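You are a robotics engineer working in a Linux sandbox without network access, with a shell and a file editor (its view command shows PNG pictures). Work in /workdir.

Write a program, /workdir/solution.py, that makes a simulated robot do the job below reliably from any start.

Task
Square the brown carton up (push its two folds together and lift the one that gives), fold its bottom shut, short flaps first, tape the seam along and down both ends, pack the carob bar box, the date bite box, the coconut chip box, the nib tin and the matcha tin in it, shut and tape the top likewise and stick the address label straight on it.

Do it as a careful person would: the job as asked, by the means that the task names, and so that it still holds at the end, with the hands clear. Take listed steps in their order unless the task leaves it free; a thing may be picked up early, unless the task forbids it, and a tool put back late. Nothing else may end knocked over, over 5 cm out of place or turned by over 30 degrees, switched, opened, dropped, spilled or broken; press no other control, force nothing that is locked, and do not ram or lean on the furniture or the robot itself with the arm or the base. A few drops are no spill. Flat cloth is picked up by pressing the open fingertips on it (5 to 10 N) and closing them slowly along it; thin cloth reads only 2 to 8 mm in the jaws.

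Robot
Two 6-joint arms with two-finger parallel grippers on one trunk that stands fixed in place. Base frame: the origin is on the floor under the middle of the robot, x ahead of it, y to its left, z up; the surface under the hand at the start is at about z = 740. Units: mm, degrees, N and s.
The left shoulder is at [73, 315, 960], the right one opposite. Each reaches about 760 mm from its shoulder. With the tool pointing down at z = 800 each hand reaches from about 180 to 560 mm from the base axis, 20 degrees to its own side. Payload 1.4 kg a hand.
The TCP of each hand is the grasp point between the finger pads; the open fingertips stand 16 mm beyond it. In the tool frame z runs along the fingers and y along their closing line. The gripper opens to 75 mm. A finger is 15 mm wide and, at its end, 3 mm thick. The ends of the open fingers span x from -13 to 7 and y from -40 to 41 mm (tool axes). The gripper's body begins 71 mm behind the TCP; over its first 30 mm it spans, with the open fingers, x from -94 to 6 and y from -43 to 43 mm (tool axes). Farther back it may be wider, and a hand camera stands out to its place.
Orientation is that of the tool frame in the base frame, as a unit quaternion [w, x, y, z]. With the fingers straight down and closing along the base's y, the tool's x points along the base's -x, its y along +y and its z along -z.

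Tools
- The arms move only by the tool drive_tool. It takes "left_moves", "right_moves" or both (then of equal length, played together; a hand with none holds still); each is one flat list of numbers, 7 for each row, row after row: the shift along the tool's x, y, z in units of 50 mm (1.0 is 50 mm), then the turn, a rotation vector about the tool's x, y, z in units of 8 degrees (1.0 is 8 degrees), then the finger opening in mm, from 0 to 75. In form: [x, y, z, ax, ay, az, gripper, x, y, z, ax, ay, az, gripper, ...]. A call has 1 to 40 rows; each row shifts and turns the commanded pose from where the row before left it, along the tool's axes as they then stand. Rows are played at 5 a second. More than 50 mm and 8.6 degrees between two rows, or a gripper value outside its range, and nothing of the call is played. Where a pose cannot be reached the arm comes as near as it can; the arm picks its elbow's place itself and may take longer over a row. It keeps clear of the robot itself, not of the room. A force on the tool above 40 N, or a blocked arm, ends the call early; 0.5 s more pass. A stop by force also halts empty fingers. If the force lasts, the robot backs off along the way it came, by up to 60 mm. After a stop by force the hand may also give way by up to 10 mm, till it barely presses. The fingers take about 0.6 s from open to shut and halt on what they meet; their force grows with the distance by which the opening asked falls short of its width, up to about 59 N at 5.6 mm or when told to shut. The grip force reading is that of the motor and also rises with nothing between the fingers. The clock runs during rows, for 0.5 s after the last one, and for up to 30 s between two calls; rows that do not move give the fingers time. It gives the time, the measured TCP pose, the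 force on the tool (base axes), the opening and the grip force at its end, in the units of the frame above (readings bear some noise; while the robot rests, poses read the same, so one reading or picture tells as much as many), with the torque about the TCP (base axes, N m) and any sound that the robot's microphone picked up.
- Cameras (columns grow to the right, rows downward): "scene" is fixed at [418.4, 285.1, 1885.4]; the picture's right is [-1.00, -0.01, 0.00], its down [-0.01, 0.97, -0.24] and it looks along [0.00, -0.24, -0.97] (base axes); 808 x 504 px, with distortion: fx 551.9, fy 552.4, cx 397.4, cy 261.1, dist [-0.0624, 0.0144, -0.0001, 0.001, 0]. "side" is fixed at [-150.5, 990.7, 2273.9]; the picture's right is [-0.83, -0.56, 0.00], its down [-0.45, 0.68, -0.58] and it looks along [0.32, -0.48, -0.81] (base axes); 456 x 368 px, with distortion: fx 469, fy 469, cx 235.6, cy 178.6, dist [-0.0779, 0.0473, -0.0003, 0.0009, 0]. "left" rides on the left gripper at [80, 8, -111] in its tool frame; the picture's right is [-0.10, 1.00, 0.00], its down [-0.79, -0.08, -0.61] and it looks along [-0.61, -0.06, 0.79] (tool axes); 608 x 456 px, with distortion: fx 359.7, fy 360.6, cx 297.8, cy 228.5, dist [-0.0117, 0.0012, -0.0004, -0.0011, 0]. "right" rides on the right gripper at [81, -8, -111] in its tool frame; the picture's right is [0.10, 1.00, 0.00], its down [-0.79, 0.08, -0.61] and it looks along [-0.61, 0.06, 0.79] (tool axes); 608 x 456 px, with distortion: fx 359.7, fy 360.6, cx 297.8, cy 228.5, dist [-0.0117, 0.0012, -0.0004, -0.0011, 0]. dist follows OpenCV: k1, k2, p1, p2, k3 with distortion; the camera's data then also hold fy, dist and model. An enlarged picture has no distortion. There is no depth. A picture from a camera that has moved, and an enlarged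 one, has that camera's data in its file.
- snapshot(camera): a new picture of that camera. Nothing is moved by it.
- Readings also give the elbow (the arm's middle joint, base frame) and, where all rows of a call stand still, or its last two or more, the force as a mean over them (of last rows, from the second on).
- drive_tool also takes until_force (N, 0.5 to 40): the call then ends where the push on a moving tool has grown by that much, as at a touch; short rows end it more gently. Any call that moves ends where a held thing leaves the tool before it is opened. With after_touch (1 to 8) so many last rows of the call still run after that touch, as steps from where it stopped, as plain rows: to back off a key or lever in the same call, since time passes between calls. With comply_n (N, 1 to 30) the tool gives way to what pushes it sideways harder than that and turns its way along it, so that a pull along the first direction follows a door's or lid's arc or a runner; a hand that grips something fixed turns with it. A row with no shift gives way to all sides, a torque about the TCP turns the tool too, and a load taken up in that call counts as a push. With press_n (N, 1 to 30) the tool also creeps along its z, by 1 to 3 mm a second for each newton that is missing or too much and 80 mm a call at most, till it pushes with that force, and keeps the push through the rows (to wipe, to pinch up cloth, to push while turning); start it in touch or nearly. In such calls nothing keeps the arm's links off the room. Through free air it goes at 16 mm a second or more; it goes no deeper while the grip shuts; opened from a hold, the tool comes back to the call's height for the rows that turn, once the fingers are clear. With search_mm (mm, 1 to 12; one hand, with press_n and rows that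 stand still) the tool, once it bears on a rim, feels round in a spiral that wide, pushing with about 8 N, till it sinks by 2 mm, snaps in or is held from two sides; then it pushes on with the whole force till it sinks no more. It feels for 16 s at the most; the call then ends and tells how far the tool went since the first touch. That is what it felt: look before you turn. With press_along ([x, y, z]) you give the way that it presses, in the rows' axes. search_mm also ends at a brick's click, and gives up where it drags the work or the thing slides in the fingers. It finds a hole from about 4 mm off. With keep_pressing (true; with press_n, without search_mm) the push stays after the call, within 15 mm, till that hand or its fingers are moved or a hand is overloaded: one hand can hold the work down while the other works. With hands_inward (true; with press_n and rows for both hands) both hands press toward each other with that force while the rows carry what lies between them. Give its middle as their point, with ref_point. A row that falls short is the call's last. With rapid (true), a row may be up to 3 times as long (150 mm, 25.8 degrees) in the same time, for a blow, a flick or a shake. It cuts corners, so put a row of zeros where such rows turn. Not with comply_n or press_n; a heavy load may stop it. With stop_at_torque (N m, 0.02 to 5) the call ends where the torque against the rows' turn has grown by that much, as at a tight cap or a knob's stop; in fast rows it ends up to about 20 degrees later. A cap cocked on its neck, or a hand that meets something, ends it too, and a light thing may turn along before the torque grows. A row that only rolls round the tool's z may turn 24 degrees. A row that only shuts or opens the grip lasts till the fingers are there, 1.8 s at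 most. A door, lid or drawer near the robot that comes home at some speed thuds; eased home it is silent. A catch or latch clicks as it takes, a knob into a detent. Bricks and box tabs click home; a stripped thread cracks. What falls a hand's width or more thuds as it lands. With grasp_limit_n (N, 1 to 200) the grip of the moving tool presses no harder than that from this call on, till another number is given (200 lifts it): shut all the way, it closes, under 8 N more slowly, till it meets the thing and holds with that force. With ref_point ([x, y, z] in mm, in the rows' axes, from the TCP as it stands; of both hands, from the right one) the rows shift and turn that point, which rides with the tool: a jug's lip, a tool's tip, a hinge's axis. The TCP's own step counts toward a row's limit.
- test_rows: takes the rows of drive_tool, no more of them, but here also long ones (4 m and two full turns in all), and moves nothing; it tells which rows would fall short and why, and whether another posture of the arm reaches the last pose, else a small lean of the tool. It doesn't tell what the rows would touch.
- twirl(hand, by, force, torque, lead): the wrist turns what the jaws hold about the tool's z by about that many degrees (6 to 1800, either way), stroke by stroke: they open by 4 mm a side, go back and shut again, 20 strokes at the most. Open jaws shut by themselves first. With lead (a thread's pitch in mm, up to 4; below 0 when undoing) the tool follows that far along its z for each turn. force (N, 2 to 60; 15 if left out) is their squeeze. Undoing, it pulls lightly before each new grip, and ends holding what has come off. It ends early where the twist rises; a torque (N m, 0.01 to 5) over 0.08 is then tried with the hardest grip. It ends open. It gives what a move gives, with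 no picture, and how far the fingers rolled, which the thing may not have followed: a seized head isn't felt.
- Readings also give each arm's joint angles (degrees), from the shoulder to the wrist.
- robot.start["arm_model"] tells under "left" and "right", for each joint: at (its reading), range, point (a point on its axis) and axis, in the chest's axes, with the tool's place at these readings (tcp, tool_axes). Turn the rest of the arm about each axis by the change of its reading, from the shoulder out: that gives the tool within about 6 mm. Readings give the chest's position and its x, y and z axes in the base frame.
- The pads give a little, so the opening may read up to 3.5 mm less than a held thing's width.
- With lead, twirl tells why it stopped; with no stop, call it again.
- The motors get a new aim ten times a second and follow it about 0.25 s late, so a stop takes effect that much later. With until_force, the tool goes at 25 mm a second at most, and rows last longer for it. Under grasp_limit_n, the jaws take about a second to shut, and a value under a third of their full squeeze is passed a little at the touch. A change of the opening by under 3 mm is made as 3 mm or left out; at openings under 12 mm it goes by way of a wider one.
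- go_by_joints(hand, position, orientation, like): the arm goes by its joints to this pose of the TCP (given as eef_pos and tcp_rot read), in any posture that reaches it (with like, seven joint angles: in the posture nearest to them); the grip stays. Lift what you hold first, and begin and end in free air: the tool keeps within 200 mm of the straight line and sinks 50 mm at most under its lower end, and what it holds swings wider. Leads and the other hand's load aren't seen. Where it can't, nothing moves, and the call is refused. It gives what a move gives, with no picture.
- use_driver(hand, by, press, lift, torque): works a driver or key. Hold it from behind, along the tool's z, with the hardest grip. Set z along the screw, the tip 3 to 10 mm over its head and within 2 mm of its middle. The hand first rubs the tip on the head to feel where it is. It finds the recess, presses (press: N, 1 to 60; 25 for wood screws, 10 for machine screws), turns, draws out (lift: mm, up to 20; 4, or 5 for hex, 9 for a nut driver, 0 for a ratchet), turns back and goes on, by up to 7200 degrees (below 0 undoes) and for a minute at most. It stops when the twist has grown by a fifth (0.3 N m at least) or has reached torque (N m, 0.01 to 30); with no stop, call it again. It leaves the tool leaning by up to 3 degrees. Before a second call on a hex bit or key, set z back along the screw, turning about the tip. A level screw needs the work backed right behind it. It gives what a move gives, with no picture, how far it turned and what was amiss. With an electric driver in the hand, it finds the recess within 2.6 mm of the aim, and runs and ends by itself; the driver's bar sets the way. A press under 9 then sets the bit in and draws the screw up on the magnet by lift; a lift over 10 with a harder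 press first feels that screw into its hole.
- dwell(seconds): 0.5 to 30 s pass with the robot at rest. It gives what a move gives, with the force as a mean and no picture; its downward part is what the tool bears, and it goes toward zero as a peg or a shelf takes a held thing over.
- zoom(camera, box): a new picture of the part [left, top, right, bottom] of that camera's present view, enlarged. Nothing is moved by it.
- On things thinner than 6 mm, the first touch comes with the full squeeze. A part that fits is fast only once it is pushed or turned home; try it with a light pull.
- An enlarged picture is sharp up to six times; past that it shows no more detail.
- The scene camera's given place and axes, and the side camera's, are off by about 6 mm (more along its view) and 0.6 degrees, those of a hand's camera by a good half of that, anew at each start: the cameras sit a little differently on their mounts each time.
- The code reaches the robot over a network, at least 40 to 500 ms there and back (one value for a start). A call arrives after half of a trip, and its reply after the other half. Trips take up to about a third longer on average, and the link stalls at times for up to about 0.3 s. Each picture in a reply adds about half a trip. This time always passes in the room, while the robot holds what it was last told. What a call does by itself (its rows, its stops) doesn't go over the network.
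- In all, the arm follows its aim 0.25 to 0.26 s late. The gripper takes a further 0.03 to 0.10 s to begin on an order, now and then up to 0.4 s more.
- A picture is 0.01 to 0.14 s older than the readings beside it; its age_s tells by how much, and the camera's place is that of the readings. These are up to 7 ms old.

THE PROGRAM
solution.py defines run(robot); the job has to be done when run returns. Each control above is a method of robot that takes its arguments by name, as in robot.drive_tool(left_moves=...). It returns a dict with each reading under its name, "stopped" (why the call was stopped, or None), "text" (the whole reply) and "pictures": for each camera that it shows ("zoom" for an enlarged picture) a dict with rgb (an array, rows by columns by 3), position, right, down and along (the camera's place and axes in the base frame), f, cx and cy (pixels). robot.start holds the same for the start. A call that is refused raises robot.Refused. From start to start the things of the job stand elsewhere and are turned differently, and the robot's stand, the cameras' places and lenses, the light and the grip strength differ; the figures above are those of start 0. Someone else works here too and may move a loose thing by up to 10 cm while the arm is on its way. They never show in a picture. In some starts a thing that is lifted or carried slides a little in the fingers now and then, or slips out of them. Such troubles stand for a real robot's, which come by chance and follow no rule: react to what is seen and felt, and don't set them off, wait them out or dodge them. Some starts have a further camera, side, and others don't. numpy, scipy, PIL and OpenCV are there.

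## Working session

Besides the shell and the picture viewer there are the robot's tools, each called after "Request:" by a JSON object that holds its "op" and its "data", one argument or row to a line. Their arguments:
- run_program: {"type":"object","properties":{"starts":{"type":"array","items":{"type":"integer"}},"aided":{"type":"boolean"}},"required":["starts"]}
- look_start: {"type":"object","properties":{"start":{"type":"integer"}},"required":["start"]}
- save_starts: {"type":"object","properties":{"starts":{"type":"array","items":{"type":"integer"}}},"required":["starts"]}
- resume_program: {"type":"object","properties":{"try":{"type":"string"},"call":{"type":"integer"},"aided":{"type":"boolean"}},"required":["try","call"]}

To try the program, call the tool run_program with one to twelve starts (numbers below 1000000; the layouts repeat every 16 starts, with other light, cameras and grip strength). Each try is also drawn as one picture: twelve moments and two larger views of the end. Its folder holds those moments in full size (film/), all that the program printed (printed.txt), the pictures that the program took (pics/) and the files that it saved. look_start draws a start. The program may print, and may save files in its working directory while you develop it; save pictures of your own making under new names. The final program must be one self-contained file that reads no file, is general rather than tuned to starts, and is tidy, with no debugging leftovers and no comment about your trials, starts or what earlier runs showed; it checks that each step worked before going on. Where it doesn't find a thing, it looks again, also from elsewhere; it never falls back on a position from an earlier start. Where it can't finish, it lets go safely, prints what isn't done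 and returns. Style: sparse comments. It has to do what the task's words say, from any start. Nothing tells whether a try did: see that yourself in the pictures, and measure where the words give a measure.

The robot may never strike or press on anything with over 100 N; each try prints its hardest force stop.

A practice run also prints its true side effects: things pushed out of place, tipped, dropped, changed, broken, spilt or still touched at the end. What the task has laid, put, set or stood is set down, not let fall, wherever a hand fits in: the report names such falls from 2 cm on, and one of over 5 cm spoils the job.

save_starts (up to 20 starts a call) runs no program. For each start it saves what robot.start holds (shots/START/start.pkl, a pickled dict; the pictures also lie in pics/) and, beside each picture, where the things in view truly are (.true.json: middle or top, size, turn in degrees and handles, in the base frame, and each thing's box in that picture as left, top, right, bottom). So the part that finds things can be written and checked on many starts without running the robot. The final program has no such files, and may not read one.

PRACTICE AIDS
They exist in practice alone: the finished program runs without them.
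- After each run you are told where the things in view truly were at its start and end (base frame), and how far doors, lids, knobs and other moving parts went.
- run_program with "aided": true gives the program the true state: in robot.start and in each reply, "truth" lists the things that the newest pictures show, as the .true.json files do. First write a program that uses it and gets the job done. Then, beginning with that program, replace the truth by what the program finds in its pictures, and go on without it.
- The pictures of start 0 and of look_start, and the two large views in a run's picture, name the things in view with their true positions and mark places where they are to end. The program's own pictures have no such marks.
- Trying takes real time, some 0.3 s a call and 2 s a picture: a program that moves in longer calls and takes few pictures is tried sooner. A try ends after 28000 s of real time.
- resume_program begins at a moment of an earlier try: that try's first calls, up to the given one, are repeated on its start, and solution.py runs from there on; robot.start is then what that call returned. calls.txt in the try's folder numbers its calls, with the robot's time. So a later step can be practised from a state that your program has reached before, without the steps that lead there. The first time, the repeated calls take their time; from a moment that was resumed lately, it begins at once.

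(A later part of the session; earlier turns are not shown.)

Request:
{"op": "run_program", "data": {
  "starts": [75,78,91,94,107,110,68,76,72,66],
  "aided": true
}}

```text
start 75: the program ran to its end; ended at 2357 s after 1091 calls; force stops 1, the hardest at 61 N; side effects: none; picture: runs/167_start75/film.png
truly, at the start (base frame, mm): brown carton middle [265.0, -236.0, 742.0], turned -156.0 degrees; carob bar box middle [357.0, 47.0, 764.0], turned -134.0 degrees; brown carton inside top [247.0, -195.0, 818.0], turned -156.0 degrees; date bite box middle [414.0, -9.0, 766.0], turned -134.0 degrees; coconut chip box middle [468.0, -62.0, 766.0], turned -134.0 degrees; nib tin middle [551.0, -80.0, 767.0], turned -134.0 degrees; matcha tin middle [488.0, -145.0, 767.0], turned -134.0 degrees; address label middle [206.0, -633.0, 815.0], turned -133.0 degrees; brown carton left top flap middle [331.0, -300.0, 748.0], turned to 0.0 degrees (shut 90.0, open 0.0); brown carton front top flap middle [301.0, -318.0, 742.0], turned to 0.0 degrees (shut 90.0, open 0.0); carton leaflet middle [491.0, -499.0, 873.0], turned -137.0 degrees; brown carton back top flap middle [163.0, -378.0, 751.0], turned to 0.0 degrees (shut 90.0, open 0.0); brown carton left wall middle [297.0, -222.0, 748.0], turned to 2.0 degrees (shut 90.0, open 0.0); brown carton back wall middle [128.0, -297.0, 751.0], turned to 178.0 degrees (shut 90.0, open 0.0); label feeder middle [225.0, -651.0, 777.0], turned -133.0 degrees; brown carton left bottom flap middle [263.0, -144.0, 748.0], turned to 0.0 degrees (shut 90.0, open 0.0)
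truly, at the end (base frame, mm): brown carton middle [285.0, -292.0, 792.0], turned 147.0 degrees; carob bar box middle [365.0, -212.0, 763.0], turned -31.0 degrees; brown carton inside top [327.0, -228.0, 748.0], turned 147.0 degrees; date bite box middle [330.0, -272.0, 765.0], turned -32.0 degrees; coconut chip box middle [319.0, -272.0, 800.0], turned -32.0 degrees; nib tin middle [388.0, -225.0, 799.0], turned -113.0 degrees; matcha tin middle [333.0, -193.0, 796.0], turned -101.0 degrees; address label middle [310.0, -252.0, 845.0], turned -121.0 degrees; brown carton front top flap middle [306.0, -260.0, 843.0], turned to 90.2 degrees (shut 90.0, open 0.0); brown carton left top flap middle [385.0, -267.0, 839.0], turned to 89.9 degrees (shut 90.0, open 0.0); brown carton right top flap middle [263.0, -185.0, 839.0], turned to 89.9 degrees (shut 90.0, open 0.0); brown carton back top flap middle [342.0, -191.0, 843.0], turned to 90.2 degrees (shut 90.0, open 0.0); brown carton left wall middle [418.0, -286.0, 792.0], turned to 87.4 degrees (shut 90.0, open 0.0); carton leaflet middle [491.0, -499.0, 873.0], turned -137.0 degrees; brown carton front bottom flap middle [306.0, -260.0, 742.0], turned to 90.0 degrees (shut 90.0, open 0.0); brown carton left bottom flap middle [385.0, -267.0, 745.0], turned to 89.7 degrees (shut 90.0, open 0.0)
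truly, parts that move: brown carton left top flap turns from 90 (shut) to 0 (open) degrees: 0 at the start, -5 to 97.1 on the way, 89.9 at the end; brown carton front top flap turns from 90 (shut) to 0 (open) degrees: 0 at the start, -10.4 to 90.3 on the way, 90.2 at the end; brown carton back top flap turns from 90 (shut) to 0 (open) degrees: 0 at the start, -0.3 to 90.3 on the way, 90.2 at the end; brown carton left wall turns from 90 (shut) to 0 (open) degrees: 2 at the start, 2 to 135 on the way, 87.4 at the end; brown carton back wall turns from 90 (shut) to 0 (open) degrees: 178 at the start, 45 to 178 on the way, 92.6 at the end; brown carton left bottom flap turns from 90 (shut) to 0 (open) degrees: 0 at the start, 0 to 104.1 on the way, 89.7 at the end; brown carton front bottom flap turns from 90 (shut) to 0 (open) degrees: 0 at the start, -10.3 to 90.3 on the way, 90 at the end; brown carton back bottom flap turns from 90 (shut) to 0 (open) degrees: 0 at the start, -30.8 to 90.3 on the way, 90 at the end

start 78: the program ran to its end; ended at 1056 s after 519 calls; force stops 3, the hardest at 78 N; side effects: goods board was pushed out of place; picture: runs/167_start78/film.png
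truly, at the start (base frame, mm): brown carton middle [274.0, -226.0, 742.0], turned -114.0 degrees; carob bar box middle [350.0, 38.0, 764.0], turned -134.0 degrees; brown carton inside top [233.0, -208.0, 818.0], turned -114.0 degrees; date bite box middle [408.0, -18.0, 766.0], turned -134.0 degrees; coconut chip box middle [461.0, -70.0, 766.0], turned -134.0 degrees; nib tin middle [544.0, -88.0, 767.0], turned -134.0 degrees; matcha tin middle [482.0, -153.0, 767.0], turned -134.0 degrees; address label middle [230.0, -723.0, 815.0], turned -146.0 degrees; brown carton back top flap middle [294.0, -399.0, 751.0], turned to 0.0 degrees (shut 90.0, open 0.0); carton leaflet middle [476.0, -540.0, 873.0], turned -141.0 degrees; brown carton back wall middle [213.0, -363.0, 751.0], turned to 178.0 degrees (shut 90.0, open 0.0); brown carton front top flap middle [355.0, -262.0, 742.0], turned to 0.0 degrees (shut 90.0, open 0.0); brown carton left top flap middle [366.0, -228.0, 748.0], turned to 0.0 degrees (shut 90.0, open 0.0); brown carton back bottom flap middle [132.0, -327.0, 751.0], turned to 0.0 degrees (shut 90.0, open 0.0); brown carton left wall middle [288.0, -194.0, 748.0], turned to 2.0 degrees (shut 90.0, open 0.0); brown carton front bottom flap middle [193.0, -190.0, 742.0], turned to 0.0 degrees (shut 90.0, open 0.0)
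truly, at the end (base frame, mm): brown carton middle [366.0, -170.0, 866.0], turned -36.0 degrees; carob bar box middle [285.0, 130.0, 764.0], turned -99.0 degrees; brown carton inside top [410.0, -110.0, 915.0], turned -36.0 degrees; date bite box middle [364.0, 117.0, 766.0], turned -99.0 degrees; coconut chip box middle [437.0, 105.0, 766.0], turned -99.0 degrees; nib tin middle [516.0, 138.0, 767.0], turned -99.0 degrees; matcha tin middle [501.0, 49.0, 767.0], turned -99.0 degrees; address label middle [230.0, -723.0, 815.0], turned -146.0 degrees; carton leaflet middle [476.0, -540.0, 873.0], turned -141.0 degrees; brown carton front bottom flap middle [379.0, -153.0, 947.0], turned to 41.1 degrees (shut 90.0, open 0.0); brown carton right bottom flap middle [473.0, -154.0, 918.0], turned to 88.7 degrees (shut 90.0, open 0.0); brown carton front top flap middle [369.0, -166.0, 778.0], turned to 0.4 degrees (shut 90.0, open 0.0); brown carton right wall middle [504.0, -176.0, 870.0], turned to 87.6 degrees (shut 90.0, open 0.0); brown carton left bottom flap middle [352.0, -69.0, 918.0], turned to 88.4 degrees (shut 90.0, open 0.0); brown carton back bottom flap middle [442.0, -77.0, 946.0], turned to 52.7 degrees (shut 90.0, open 0.0); label feeder middle [244.0, -744.0, 777.0], turned -146.0 degrees
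truly, parts that move: brown carton back top flap turns from 90 (shut) to 0 (open) degrees: 0 at the start, -2.4 to 1.7 on the way, 1.5 at the end; brown carton back wall turns from 90 (shut) to 0 (open) degrees: 178 at the start, 45 to 178 on the way, 92.4 at the end; brown carton front top flap turns from 90 (shut) to 0 (open) degrees: 0 at the start, -0.4 to 4.5 on the way, 0.4 at the end; brown carton left top flap turns from 90 (shut) to 0 (open) degrees: 0 at the start, -0.4 to 3 on the way, 1.4 at the end; brown carton back bottom flap turns from 90 (shut) to 0 (open) degrees: 0 at the start, -30.9 to 90.3 on the way, 52.7 at the end; brown carton left wall turns from 90 (shut) to 0 (open) degrees: 2 at the start, 2 to 135 on the way, 87.6 at the end; brown carton front bottom flap turns from 90 (shut) to 0 (open) degrees: 0 at the start, -10.7 to 83.6 on the way, 41.1 at the end; brown carton left bottom flap turns from 90 (shut) to 0 (open) degrees: 0 at the start, 0 to 105.1 on the way, 88.4 at the end
#517 FAILED END the tape gun could not be picked up ['tape', 'take_gun']

start 91: the program ran to its end; ended at 1189 s after 597 calls; force stops 0; side effects: goods board was pushed out of place; picture: runs/167_start91/film.png
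truly, at the start (base frame, mm): brown carton middle [265.0, -236.0, 742.0], turned -156.0 degrees; carob bar box middle [357.0, 47.0, 764.0], turned -134.0 degrees; brown carton inside top [247.0, -195.0, 818.0], turned -156.0 degrees; date bite box middle [414.0, -9.0, 766.0], turned -134.0 degrees; coconut chip box middle [468.0, -62.0, 766.0], turned -134.0 degrees; nib tin middle [551.0, -80.0, 767.0], turned -134.0 degrees; matcha tin middle [488.0, -144.0, 767.0], turned -134.0 degrees; address label middle [206.0, -633.0, 815.0], turned -132.0 degrees; brown carton back top flap middle [164.0, -378.0, 751.0], turned to 0.0 degrees (shut 90.0, open 0.0); brown carton front top flap middle [301.0, -317.0, 742.0], turned to 0.0 degrees (shut 90.0, open 0.0); brown carton left top flap middle [331.0, -300.0, 748.0], turned to 0.0 degrees (shut 90.0, open 0.0); brown carton back wall middle [128.0, -297.0, 751.0], turned to 178.0 degrees (shut 90.0, open 0.0); brown carton left wall middle [297.0, -222.0, 748.0], turned to 2.0 degrees (shut 90.0, open 0.0); carton leaflet middle [492.0, -499.0, 873.0], turned -137.0 degrees; label feeder middle [225.0, -650.0, 777.0], turned -132.0 degrees; brown carton back bottom flap middle [92.0, -215.0, 751.0], turned to 0.0 degrees (shut 90.0, open 0.0)
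truly, at the end (base frame, mm): brown carton middle [387.0, -128.0, 866.0], turned -37.0 degrees; carob bar box middle [315.0, 173.0, 764.0], turned -102.0 degrees; brown carton inside top [431.0, -69.0, 915.0], turned -37.0 degrees; date bite box middle [393.0, 156.0, 766.0], turned -102.0 degrees; coconut chip box middle [466.0, 140.0, 766.0], turned -102.0 degrees; nib tin middle [546.0, 168.0, 767.0], turned -103.0 degrees; matcha tin middle [525.0, 82.0, 767.0], turned -101.0 degrees; address label middle [206.0, -633.0, 815.0], turned -132.0 degrees; red tape gun middle [-7.0, -503.0, 777.0], turned -33.0 degrees; tape gun board middle [-2.0, -499.0, 744.0], turned -133.0 degrees; label feeder middle [225.0, -650.0, 777.0], turned -132.0 degrees; brown carton front bottom flap middle [400.0, -110.0, 946.0], turned to 44.1 degrees (shut 90.0, open 0.0); carton leaflet middle [492.0, -499.0, 873.0], turned -137.0 degrees; snack board middle [422.0, 150.0, 744.0], turned -102.0 degrees; brown carton front top flap middle [390.0, -124.0, 778.0], turned to 0.3 degrees (shut 90.0, open 0.0); brown carton left bottom flap middle [374.0, -28.0, 918.0], turned to 88.5 degrees (shut 90.0, open 0.0)
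truly, parts that move: brown carton back top flap turns from 90 (shut) to 0 (open) degrees: 0 at the start, -1.5 to 7.6 on the way, 1.3 at the end; brown carton front top flap turns from 90 (shut) to 0 (open) degrees: 0 at the start, -0.7 to 4.4 on the way, 0.3 at the end; brown carton left top flap turns from 90 (shut) to 0 (open) degrees: 0 at the start, -0.1 to 2.8 on the way, 1.3 at the end; brown carton back wall turns from 90 (shut) to 0 (open) degrees: 178 at the start, 45 to 178 on the way, 92.4 at the end; brown carton left wall turns from 90 (shut) to 0 (open) degrees: 2 at the start, 2 to 135 on the way, 87.6 at the end; brown carton back bottom flap turns from 90 (shut) to 0 (open) degrees: 0 at the start, -30.7 to 90.3 on the way, 52.8 at the end; brown carton left bottom flap turns from 90 (shut) to 0 (open) degrees: 0 at the start, 0 to 101.9 on the way, 88.5 at the end; brown carton front bottom flap turns from 90 (shut) to 0 (open) degrees: 0 at the start, -11.2 to 89.1 on the way, 44.1 at the end
#595 FAILED END the tape gun could not be picked up ['tape', 'take_gun']

start 94: the program ran to its end; ended at 1994 s after 918 calls; force stops 0; side effects: none; picture: runs/167_start94/film.png
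truly, at the start (base frame, mm): brown carton middle [274.0, -226.0, 742.0], turned -114.0 degrees; carob bar box middle [350.0, 38.0, 764.0], turned -134.0 degrees; brown carton inside top [233.0, -208.0, 818.0], turned -114.0 degrees; date bite box middle [408.0, -18.0, 766.0], turned -134.0 degrees; coconut chip box middle [461.0, -70.0, 766.0], turned -134.0 degrees; nib tin middle [544.0, -88.0, 767.0], turned -134.0 degrees; matcha tin middle [482.0, -153.0, 767.0], turned -134.0 degrees; address label middle [230.0, -723.0, 815.0], turned -146.0 degrees; brown carton back wall middle [213.0, -363.0, 751.0], turned to 178.0 degrees (shut 90.0, open 0.0); brown carton left wall middle [288.0, -194.0, 748.0], turned to 2.0 degrees (shut 90.0, open 0.0); brown carton back top flap middle [294.0, -399.0, 751.0], turned to 0.0 degrees (shut 90.0, open 0.0); brown carton front top flap middle [355.0, -262.0, 742.0], turned to 0.0 degrees (shut 90.0, open 0.0); brown carton left top flap middle [366.0, -228.0, 748.0], turned to 0.0 degrees (shut 90.0, open 0.0); brown carton back bottom flap middle [132.0, -327.0, 751.0], turned to 0.0 degrees (shut 90.0, open 0.0); brown carton front bottom flap middle [193.0, -190.0, 742.0], turned to 0.0 degrees (shut 90.0, open 0.0); brown carton left bottom flap middle [211.0, -159.0, 748.0], turned to 0.0 degrees (shut 90.0, open 0.0)
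truly, at the end (base frame, mm): brown carton middle [291.0, -315.0, 792.0], turned 151.0 degrees; carob bar box middle [366.0, -232.0, 763.0], turned -28.0 degrees; brown carton inside top [329.0, -248.0, 748.0], turned 151.0 degrees; date bite box middle [331.0, -293.0, 764.0], turned -29.0 degrees; coconut chip box middle [326.0, -294.0, 800.0], turned -29.0 degrees; nib tin middle [392.0, -245.0, 799.0], turned -107.0 degrees; matcha tin middle [333.0, -217.0, 796.0], turned -94.0 degrees; address label middle [314.0, -276.0, 845.0], turned -119.0 degrees; brown carton front top flap middle [310.0, -282.0, 843.0], turned to 90.2 degrees (shut 90.0, open 0.0); brown carton right top flap middle [262.0, -209.0, 839.0], turned to 89.9 degrees (shut 90.0, open 0.0); red tape gun middle [-23.0, -583.0, 777.0], turned -18.0 degrees; brown carton left top flap middle [389.0, -284.0, 839.0], turned to 89.9 degrees (shut 90.0, open 0.0); brown carton right wall middle [228.0, -192.0, 792.0], turned to 87.5 degrees (shut 90.0, open 0.0); brown carton back top flap middle [342.0, -211.0, 843.0], turned to 90.2 degrees (shut 90.0, open 0.0); brown carton front bottom flap middle [310.0, -282.0, 742.0], turned to 90.0 degrees (shut 90.0, open 0.0); tape gun board middle [-26.0, -586.0, 744.0], turned -117.0 degrees
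truly, parts that move: brown carton back wall turns from 90 (shut) to 0 (open) degrees: 178 at the start, 45 to 178 on the way, 92.5 at the end; brown carton left wall turns from 90 (shut) to 0 (open) degrees: 2 at the start, 2 to 135 on the way, 87.5 at the end; brown carton back top flap turns from 90 (shut) to 0 (open) degrees: 0 at the start, -1.3 to 90.3 on the way, 90.2 at the end; brown carton front top flap turns from 90 (shut) to 0 (open) degrees: 0 at the start, -4.5 to 90.3 on the way, 90.2 at the end; brown carton left top flap turns from 90 (shut) to 0 (open) degrees: 0 at the start, -4.9 to 97.5 on the way, 89.9 at the end; brown carton back bottom flap turns from 90 (shut) to 0 (open) degrees: 0 at the start, -31.7 to 90.3 on the way, 90 at the end; brown carton front bottom flap turns from 90 (shut) to 0 (open) degrees: 0 at the start, -0.8 to 90.3 on the way, 90 at the end; brown carton left bottom flap turns from 90 (shut) to 0 (open) degrees: 0 at the start, 0 to 113.9 on the way, 89.7 at the end

start 107: the program ran to its end; ended at 267 s after 196 calls; force stops 0; side effects: carob bars on the floor; date bites on the floor; coconut chips on the floor; nib tin on the floor; matcha tin on the floor; goods board was pushed out of place; picture: runs/167_start107/film.png
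truly, at the start (base frame, mm): brown carton middle [265.0, -236.0, 742.0], turned -156.0 degrees; carob bar box middle [357.0, 47.0, 764.0], turned -134.0 degrees; brown carton inside top [247.0, -195.0, 818.0], turned -156.0 degrees; date bite box middle [414.0, -9.0, 766.0], turned -134.0 degrees; coconut chip box middle [468.0, -62.0, 766.0], turned -134.0 degrees; nib tin middle [551.0, -80.0, 767.0], turned -134.0 degrees; matcha tin middle [488.0, -144.0, 767.0], turned -134.0 degrees; address label middle [206.0, -633.0, 815.0], turned -132.0 degrees; brown carton left top flap middle [331.0, -300.0, 748.0], turned to 0.0 degrees (shut 90.0, open 0.0); brown carton front top flap middle [301.0, -317.0, 742.0], turned to 0.0 degrees (shut 90.0, open 0.0); brown carton left wall middle [297.0, -222.0, 748.0], turned to 2.0 degrees (shut 90.0, open 0.0); brown carton back top flap middle [164.0, -378.0, 751.0], turned to 0.0 degrees (shut 90.0, open 0.0); brown carton back wall middle [128.0, -297.0, 751.0], turned to 178.0 degrees (shut 90.0, open 0.0); brown carton left bottom flap middle [263.0, -144.0, 748.0], turned to 0.0 degrees (shut 90.0, open 0.0); brown carton front bottom flap middle [229.0, -155.0, 742.0], turned to 0.0 degrees (shut 90.0, open 0.0); brown carton back bottom flap middle [92.0, -215.0, 751.0], turned to 0.0 degrees (shut 90.0, open 0.0)
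truly, at the end (base frame, mm): brown carton middle [265.0, -236.0, 742.0], turned -156.0 degrees; carob bar box middle [219.0, 462.0, 16.0], turned 132.0 degrees; brown carton inside top [247.0, -195.0, 818.0], turned -156.0 degrees; date bite box middle [312.0, 369.0, 18.0], turned 52.0 degrees; coconut chip box middle [421.0, 463.0, 18.0], turned 64.0 degrees; nib tin middle [1170.0, 1348.0, 27.0], turned -114.0 degrees; matcha tin middle [133.0, 1870.0, 19.0], turned -18.0 degrees; address label middle [206.0, -633.0, 815.0], turned -132.0 degrees; brown carton back top flap middle [164.0, -378.0, 751.0], turned to 0.0 degrees (shut 90.0, open 0.0); brown carton back wall middle [128.0, -297.0, 751.0], turned to 178.0 degrees (shut 90.0, open 0.0); red tape gun middle [-7.0, -503.0, 777.0], turned -33.0 degrees; brown carton front top flap middle [301.0, -317.0, 742.0], turned to 0.0 degrees (shut 90.0, open 0.0); tape gun board middle [-2.0, -499.0, 744.0], turned -133.0 degrees; brown carton left top flap middle [331.0, -300.0, 748.0], turned to 0.0 degrees (shut 90.0, open 0.0); brown carton back bottom flap middle [92.0, -215.0, 751.0], turned to 0.0 degrees (shut 90.0, open 0.0); label feeder middle [225.0, -650.0, 777.0], turned -132.0 degrees
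truly, parts that move: brown carton left top flap turns from 90 (shut) to 0 (open) degrees: 0 at the start, 0 to 0 on the way, 0 at the end; brown carton front top flap turns from 90 (shut) to 0 (open) degrees: 0 at the start, 0 to 0 on the way, 0 at the end; brown carton left wall turns from 90 (shut) to 0 (open) degrees: 2 at the start, 2 to 2 on the way, 2 at the end; brown carton back top flap turns from 90 (shut) to 0 (open) degrees: 0 at the start, 0 to 0 on the way, 0 at the end; brown carton back wall turns from 90 (shut) to 0 (open) degrees: 178 at the start, 178 to 178 on the way, 178 at the end; brown carton left bottom flap turns from 90 (shut) to 0 (open) degrees: 0 at the start, 0 to 0 on the way, 0 at the end; brown carton front bottom flap turns from 90 (shut) to 0 (open) degrees: 0 at the start, 0 to 0 on the way, 0 at the end; brown carton back bottom flap turns from 90 (shut) to 0 (open) degrees: 0 at the start, 0 to 0 on the way, 0 at the end
#194 FAILED END the carob bar box was not found ['survey', 'clear_the_middle', 'move_board', 'see_goods', 'good', 'seek']

start 110: the program ran to its end; ended at 2127 s after 1053 calls; force stops 0; side effects: goods board was pushed out of place; picture: runs/167_start110/film.png
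truly, at the start (base frame, mm): brown carton middle [274.0, -226.0, 742.0], turned -114.0 degrees; carob bar box middle [350.0, 38.0, 764.0], turned -134.0 degrees; brown carton inside top [233.0, -208.0, 818.0], turned -114.0 degrees; date bite box middle [408.0, -18.0, 766.0], turned -134.0 degrees; coconut chip box middle [461.0, -70.0, 766.0], turned -134.0 degrees; nib tin middle [544.0, -88.0, 767.0], turned -134.0 degrees; matcha tin middle [482.0, -153.0, 767.0], turned -134.0 degrees; address label middle [230.0, -723.0, 815.0], turned -146.0 degrees; brown carton back top flap middle [294.0, -399.0, 751.0], turned to 0.0 degrees (shut 90.0, open 0.0); carton leaflet middle [476.0, -540.0, 873.0], turned -141.0 degrees; brown carton back wall middle [213.0, -363.0, 751.0], turned to 178.0 degrees (shut 90.0, open 0.0); brown carton front top flap middle [355.0, -262.0, 742.0], turned to 0.0 degrees (shut 90.0, open 0.0); brown carton back bottom flap middle [132.0, -326.0, 751.0], turned to 0.0 degrees (shut 90.0, open 0.0); brown carton left top flap middle [366.0, -228.0, 748.0], turned to 0.0 degrees (shut 90.0, open 0.0); brown carton left wall middle [288.0, -194.0, 748.0], turned to 2.0 degrees (shut 90.0, open 0.0); brown carton front bottom flap middle [193.0, -190.0, 742.0], turned to 0.0 degrees (shut 90.0, open 0.0)
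truly, at the end (base frame, mm): brown carton middle [296.0, -321.0, 792.0], turned 148.0 degrees; carob bar box middle [383.0, -238.0, 763.0], turned -31.0 degrees; brown carton inside top [336.0, -255.0, 748.0], turned 148.0 degrees; date bite box middle [342.0, -304.0, 765.0], turned -29.0 degrees; coconut chip box middle [336.0, -303.0, 800.0], turned -30.0 degrees; nib tin middle [410.0, -261.0, 800.0], turned -113.0 degrees; matcha tin middle [350.0, -224.0, 796.0], turned -103.0 degrees; address label middle [327.0, -284.0, 845.0], turned -121.0 degrees; brown carton front top flap middle [316.0, -288.0, 843.0], turned to 90.2 degrees (shut 90.0, open 0.0); brown carton right top flap middle [273.0, -216.0, 839.0], turned to 89.9 degrees (shut 90.0, open 0.0); brown carton left top flap middle [398.0, -294.0, 839.0], turned to 89.9 degrees (shut 90.0, open 0.0); brown carton back top flap middle [356.0, -222.0, 843.0], turned to 90.2 degrees (shut 90.0, open 0.0); brown carton right wall middle [241.0, -196.0, 792.0], turned to 89.7 degrees (shut 90.0, open 0.0); brown carton front bottom flap middle [316.0, -288.0, 742.0], turned to 90.0 degrees (shut 90.0, open 0.0); brown carton left wall middle [431.0, -314.0, 792.0], turned to 89.7 degrees (shut 90.0, open 0.0); brown carton left bottom flap middle [398.0, -294.0, 745.0], turned to 89.7 degrees (shut 90.0, open 0.0)
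truly, parts that move: brown carton back top flap turns from 90 (shut) to 0 (open) degrees: 0 at the start, -1.8 to 90.3 on the way, 90.2 at the end; brown carton back wall turns from 90 (shut) to 0 (open) degrees: 178 at the start, 45 to 178 on the way, 90.3 at the end; brown carton front top flap turns from 90 (shut) to 0 (open) degrees: 0 at the start, -11.9 to 90.3 on the way, 90.2 at the end; brown carton back bottom flap turns from 90 (shut) to 0 (open) degrees: 0 at the start, -31.1 to 90.3 on the way, 90 at the end; brown carton left top flap turns from 90 (shut) to 0 (open) degrees: 0 at the start, -7.8 to 96.3 on the way, 89.9 at the end; brown carton left wall turns from 90 (shut) to 0 (open) degrees: 2 at the start, 2 to 135 on the way, 89.7 at the end; brown carton front bottom flap turns from 90 (shut) to 0 (open) degrees: 0 at the start, -11.3 to 90.3 on the way, 90 at the end; brown carton left bottom flap turns from 90 (shut) to 0 (open) degrees: 0 at the start, 0 to 99.8 on the way, 89.7 at the end
#1051 FAILED END a board would not move ['tray_back', 'move_board']

start 68: the program ran to its end; ended at 1567 s after 648 calls; force stops 0; side effects: none; picture: runs/167_start68/film.png
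truly, at the start (base frame, mm): brown carton middle [421.0, -58.0, 742.0], turned -78.0 degrees; carob bar box middle [328.0, 232.0, 764.0], turned -95.0 degrees; brown carton inside top [377.0, -67.0, 818.0], turned -78.0 degrees; date bite box middle [408.0, 225.0, 766.0], turned -95.0 degrees; coconut chip box middle [482.0, 218.0, 766.0], turned -95.0 degrees; nib tin middle [558.0, 256.0, 767.0], turned -95.0 degrees; matcha tin middle [550.0, 167.0, 767.0], turned -95.0 degrees; address label middle [706.0, -408.0, 815.0], turned -86.0 degrees; brown carton left bottom flap middle [330.0, -40.0, 748.0], turned to 0.0 degrees (shut 90.0, open 0.0); brown carton front bottom flap middle [334.0, -76.0, 742.0], turned to 0.0 degrees (shut 90.0, open 0.0); brown carton left wall middle [414.0, -23.0, 748.0], turned to 2.0 degrees (shut 90.0, open 0.0); brown carton back bottom flap middle [364.0, -222.0, 751.0], turned to 0.0 degrees (shut 90.0, open 0.0); brown carton back wall middle [451.0, -205.0, 751.0], turned to 178.0 degrees (shut 90.0, open 0.0); brown carton left top flap middle [497.0, -6.0, 748.0], turned to 0.0 degrees (shut 90.0, open 0.0); brown carton front top flap middle [508.0, -40.0, 742.0], turned to 0.0 degrees (shut 90.0, open 0.0); brown carton back top flap middle [538.0, -187.0, 751.0], turned to 0.0 degrees (shut 90.0, open 0.0)
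truly, at the end (base frame, mm): brown carton middle [401.0, -99.0, 792.0], turned 149.0 degrees; carob bar box middle [477.0, -18.0, 762.0], turned -29.0 degrees; brown carton inside top [440.0, -33.0, 748.0], turned 149.0 degrees; date bite box middle [444.0, -80.0, 764.0], turned -28.0 degrees; coconut chip box middle [440.0, -80.0, 800.0], turned -29.0 degrees; nib tin middle [508.0, -32.0, 799.0], turned -120.0 degrees; matcha tin middle [446.0, 6.0, 796.0], turned -112.0 degrees; address label middle [428.0, -56.0, 845.0], turned -119.0 degrees; red tape gun middle [463.0, -509.0, 777.0], turned -2.0 degrees; tape gun board middle [468.0, -499.0, 744.0], turned -101.0 degrees; brown carton front top flap middle [420.0, -66.0, 843.0], turned to 90.2 degrees (shut 90.0, open 0.0); snack board middle [438.0, 222.0, 744.0], turned -95.0 degrees
truly, parts that move: brown carton left bottom flap turns from 90 (shut) to 0 (open) degrees: 0 at the start, 0 to 104.2 on the way, 89.7 at the end; brown carton front bottom flap turns from 90 (shut) to 0 (open) degrees: 0 at the start, -12.9 to 90.3 on the way, 90 at the end; brown carton left wall turns from 90 (shut) to 0 (open) degrees: 2 at the start, 2 to 135 on the way, 88.9 at the end; brown carton back bottom flap turns from 90 (shut) to 0 (open) degrees: 0 at the start, -31.1 to 90.3 on the way, 90 at the end; brown carton back wall turns from 90 (shut) to 0 (open) degrees: 178 at the start, 45 to 178 on the way, 91.1 at the end; brown carton left top flap turns from 90 (shut) to 0 (open) degrees: 0 at the start, -6.5 to 102.3 on the way, 89.9 at the end; brown carton front top flap turns from 90 (shut) to 0 (open) degrees: 0 at the start, -13 to 90.3 on the way, 90.2 at the end; brown carton back top flap turns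 from 90 (shut) to 0 (open) degrees: 0 at the start, -2.1 to 90.3 on the way, 90.2 at the end

start 76: the program ran to its end; ended at 1606 s after 680 calls; force stops 0; side effects: none; picture: runs/167_start76/film.png
truly, at the start (base frame, mm): brown carton middle [361.0, -111.0, 742.0], turned -66.0 degrees; carob bar box middle [236.0, 232.0, 764.0], turned -89.0 degrees; brown carton inside top [320.0, -129.0, 818.0], turned -66.0 degrees; date bite box middle [316.0, 234.0, 766.0], turned -89.0 degrees; coconut chip box middle [390.0, 236.0, 766.0], turned -89.0 degrees; nib tin middle [461.0, 283.0, 767.0], turned -89.0 degrees; matcha tin middle [463.0, 193.0, 767.0], turned -89.0 degrees; address label middle [657.0, -430.0, 815.0], turned -75.0 degrees; brown carton left bottom flap middle [269.0, -113.0, 748.0], turned to 0.0 degrees (shut 90.0, open 0.0); brown carton left wall middle [347.0, -79.0, 748.0], turned to 2.0 degrees (shut 90.0, open 0.0); brown carton front bottom flap middle [279.0, -147.0, 742.0], turned to 0.0 degrees (shut 90.0, open 0.0); brown carton left top flap middle [424.0, -45.0, 748.0], turned to 0.0 degrees (shut 90.0, open 0.0); brown carton front top flap middle [442.0, -76.0, 742.0], turned to 0.0 degrees (shut 90.0, open 0.0); brown carton back bottom flap middle [339.0, -284.0, 751.0], turned to 0.0 degrees (shut 90.0, open 0.0); brown carton back wall middle [421.0, -249.0, 751.0], turned to 178.0 degrees (shut 90.0, open 0.0); snack board middle [345.0, 235.0, 744.0], turned -89.0 degrees
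truly, at the end (base frame, mm): brown carton middle [375.0, -93.0, 792.0], turned 149.0 degrees; carob bar box middle [455.0, -9.0, 763.0], turned -31.0 degrees; brown carton inside top [414.0, -27.0, 748.0], turned 149.0 degrees; date bite box middle [414.0, -66.0, 764.0], turned -32.0 degrees; coconut chip box middle [405.0, -64.0, 800.0], turned -31.0 degrees; nib tin middle [492.0, -26.0, 800.0], turned -133.0 degrees; matcha tin middle [425.0, 6.0, 796.0], turned -105.0 degrees; address label middle [404.0, -56.0, 845.0], turned -122.0 degrees; red tape gun middle [385.0, -515.0, 777.0], turned 7.0 degrees; tape gun board middle [389.0, -507.0, 744.0], turned -92.0 degrees; snack board middle [345.0, 235.0, 744.0], turned -89.0 degrees; brown carton front top flap middle [395.0, -60.0, 843.0], turned to 90.2 degrees (shut 90.0, open 0.0); brown carton right top flap middle [349.0, 14.0, 839.0], turned to 89.9 degrees (shut 90.0, open 0.0); brown carton right wall middle [315.0, 32.0, 792.0], turned to 87.5 degrees (shut 90.0, open 0.0); brown carton left top flap middle [474.0, -64.0, 839.0], turned to 89.9 degrees (shut 90.0, open 0.0)
truly, parts that move: brown carton left bottom flap turns from 90 (shut) to 0 (open) degrees: 0 at the start, 0 to 104.1 on the way, 89.7 at the end; brown carton left wall turns from 90 (shut) to 0 (open) degrees: 2 at the start, 2 to 135 on the way, 87.5 at the end; brown carton front bottom flap turns from 90 (shut) to 0 (open) degrees: 0 at the start, -12.4 to 90.3 on the way, 90 at the end; brown carton left top flap turns from 90 (shut) to 0 (open) degrees: 0 at the start, -10.1 to 98 on the way, 89.9 at the end; brown carton front top flap turns from 90 (shut) to 0 (open) degrees: 0 at the start, -0.3 to 90.3 on the way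, 90.2 at the end; brown carton back bottom flap turns from 90 (shut) to 0 (open) degrees: 0 at the start, -31.3 to 90.3 on the way, 90 at the end; brown carton back wall turns from 90 (shut) to 0 (open) degrees: 178 at the start, 45 to 178 on the way, 92.5 at the end; brown carton back top flap turns from 90 (shut) to 0 (open) degrees: 0 at the start, -5.3 to 90.3 on the way, 90.2 at the end

start 72: the program ran to its end; ended at 24 s after 18 calls; force stops 0; side effects: none; picture: runs/167_start72/film.png
truly, at the start (base frame, mm): brown carton middle [444.0, -37.0, 742.0], turned -101.0 degrees; carob bar box middle [327.0, 254.0, 764.0], turned -85.0 degrees; brown carton inside top [400.0, -28.0, 818.0], turned -101.0 degrees; date bite box middle [407.0, 261.0, 766.0], turned -85.0 degrees; coconut chip box middle [482.0, 267.0, 766.0], turned -85.0 degrees; nib tin middle [549.0, 318.0, 767.0], turned -85.0 degrees; matcha tin middle [557.0, 229.0, 767.0], turned -85.0 degrees; address label middle [740.0, -357.0, 815.0], turned -85.0 degrees; brown carton front bottom flap middle [356.0, -20.0, 742.0], turned to 0.0 degrees (shut 90.0, open 0.0); brown carton back bottom flap middle [329.0, -168.0, 751.0], turned to 0.0 degrees (shut 90.0, open 0.0); brown carton left bottom flap middle [366.0, 14.0, 748.0], turned to 0.0 degrees (shut 90.0, open 0.0); brown carton back wall middle [416.0, -184.0, 751.0], turned to 178.0 degrees (shut 90.0, open 0.0); brown carton left wall middle [450.0, -2.0, 748.0], turned to 2.0 degrees (shut 90.0, open 0.0); brown carton front top flap middle [531.0, -53.0, 742.0], turned to 0.0 degrees (shut 90.0, open 0.0); brown carton back top flap middle [503.0, -200.0, 751.0], turned to 0.0 degrees (shut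 90.0, open 0.0); brown carton left top flap middle [533.0, -18.0, 748.0], turned to 0.0 degrees (shut 90.0, open 0.0)
truly, at the end (base frame, mm): brown carton middle [444.0, -37.0, 742.0], turned -101.0 degrees; carob bar box middle [327.0, 254.0, 764.0], turned -85.0 degrees; brown carton inside top [400.0, -28.0, 818.0], turned -101.0 degrees; date bite box middle [407.0, 261.0, 766.0], turned -85.0 degrees; coconut chip box middle [482.0, 267.0, 766.0], turned -85.0 degrees; nib tin middle [549.0, 318.0, 767.0], turned -85.0 degrees; matcha tin middle [557.0, 229.0, 767.0], turned -85.0 degrees; address label middle [740.0, -357.0, 815.0], turned -85.0 degrees; brown carton right bottom flap middle [326.0, -203.0, 744.0], turned to -0.0 degrees (shut 90.0, open 0.0); brown carton back bottom flap middle [329.0, -168.0, 751.0], turned to 0.0 degrees (shut 90.0, open 0.0); brown carton right wall middle [409.0, -219.0, 744.0], turned to 2.0 degrees (shut 90.0, open 0.0); red tape gun middle [497.0, -420.0, 777.0], turned 30.0 degrees; brown carton back wall middle [416.0, -184.0, 751.0], turned to 178.0 degrees (shut 90.0, open 0.0); tape gun board middle [495.0, -414.0, 744.0], turned -70.0 degrees; brown carton right top flap middle [493.0, -234.0, 744.0], turned to -0.0 degrees (shut 90.0, open 0.0); brown carton back top flap middle [503.0, -200.0, 751.0], turned to 0.0 degrees (shut 90.0, open 0.0)
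truly, parts that move: brown carton front bottom flap turns from 90 (shut) to 0 (open) degrees: 0 at the start, 0 to 0 on the way, 0 at the end; brown carton back bottom flap turns from 90 (shut) to 0 (open) degrees: 0 at the start, 0 to 0 on the way, 0 at the end; brown carton left bottom flap turns from 90 (shut) to 0 (open) degrees: 0 at the start, 0 to 0 on the way, 0 at the end; brown carton back wall turns from 90 (shut) to 0 (open) degrees: 178 at the start, 178 to 178 on the way, 178 at the end; brown carton left wall turns from 90 (shut) to 0 (open) degrees: 2 at the start, 2 to 2 on the way, 2 at the end; brown carton front top flap turns from 90 (shut) to 0 (open) degrees: 0 at the start, 0 to 0 on the way, 0 at the end; brown carton back top flap turns from 90 (shut) to 0 (open) degrees: 0 at the start, 0 to 0 on the way, 0 at the end; brown carton left top flap turns from 90 (shut) to 0 (open) degrees: 0 at the start, 0 to 0 on the way, 0 at the end
#16 FAILED END the date bite box was not found ['survey', 'look_round', 'look_round', 'see_goods', 'good', 'seek']

start 66: the program ran to its end; ended at 1289 s after 630 calls; force stops 0; side effects: none; picture: runs/167_start66/film.png
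truly, at the start (base frame, mm): brown carton middle [495.0, 58.0, 742.0], turned -95.0 degrees; carob bar box middle [374.0, 361.0, 764.0], turned -92.0 degrees; brown carton inside top [450.0, 61.0, 818.0], turned -95.0 degrees; date bite box middle [454.0, 359.0, 766.0], turned -92.0 degrees; coconut chip box middle [529.0, 357.0, 766.0], turned -92.0 degrees; nib tin middle [602.0, 400.0, 767.0], turned -92.0 degrees; matcha tin middle [600.0, 310.0, 767.0], turned -92.0 degrees; address label middle [763.0, -272.0, 815.0], turned -81.0 degrees; brown carton back bottom flap middle [394.0, -85.0, 751.0], turned to 0.0 degrees (shut 90.0, open 0.0); brown carton front bottom flap middle [406.0, 65.0, 742.0], turned to 0.0 degrees (shut 90.0, open 0.0); brown carton right bottom flap middle [395.0, -120.0, 744.0], turned to -0.0 degrees (shut 90.0, open 0.0); brown carton left bottom flap middle [413.0, 99.0, 748.0], turned to 0.0 degrees (shut 90.0, open 0.0); brown carton back wall middle [483.0, -92.0, 751.0], turned to 178.0 degrees (shut 90.0, open 0.0); brown carton left wall middle [498.0, 93.0, 748.0], turned to 2.0 degrees (shut 90.0, open 0.0); brown carton back top flap middle [571.0, -99.0, 751.0], turned to 0.0 degrees (shut 90.0, open 0.0); brown carton front top flap middle [583.0, 50.0, 742.0], turned to 0.0 degrees (shut 90.0, open 0.0)
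truly, at the end (base frame, mm): brown carton middle [408.0, -99.0, 792.0], turned 150.0 degrees; carob bar box middle [484.0, -14.0, 763.0], turned 151.0 degrees; brown carton inside top [446.0, -33.0, 748.0], turned 150.0 degrees; date bite box middle [445.0, -71.0, 764.0], turned -29.0 degrees; coconut chip box middle [443.0, -75.0, 800.0], turned -33.0 degrees; nib tin middle [506.0, -25.0, 799.0], turned -131.0 degrees; matcha tin middle [451.0, 4.0, 796.0], turned -121.0 degrees; address label middle [432.0, -60.0, 845.0], turned -119.0 degrees; snack board middle [484.0, 358.0, 744.0], turned -92.0 degrees; red tape gun middle [508.0, -347.0, 777.0], turned -13.0 degrees; tape gun board middle [516.0, -342.0, 744.0], turned -112.0 degrees; brown carton front top flap middle [427.0, -66.0, 843.0], turned to 90.2 degrees (shut 90.0, open 0.0)
truly, parts that move: brown carton back bottom flap turns from 90 (shut) to 0 (open) degrees: 0 at the start, -32.4 to 90.3 on the way, 90 at the end; brown carton front bottom flap turns from 90 (shut) to 0 (open) degrees: 0 at the start, -9.5 to 90.3 on the way, 90 at the end; brown carton right bottom flap turns from 90 (shut) to 0 (open) degrees: -0 at the start, -0 to 98.4 on the way, 89.7 at the end; brown carton left bottom flap turns from 90 (shut) to 0 (open) degrees: 0 at the start, 0 to 99.1 on the way, 89.7 at the end; brown carton back wall turns from 90 (shut) to 0 (open) degrees: 178 at the start, 45 to 178 on the way, 92.6 at the end; brown carton left wall turns from 90 (shut) to 0 (open) degrees: 2 at the start, 2 to 135 on the way, 87.4 at the end; brown carton back top flap turns from 90 (shut) to 0 (open) degrees: 0 at the start, -2.1 to 90.3 on the way, 90.2 at the end; brown carton front top flap turns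 from 90 (shut) to 0 (open) degrees: 0 at the start, -0.6 to 90.3 on the way, 90.2 at the end
```

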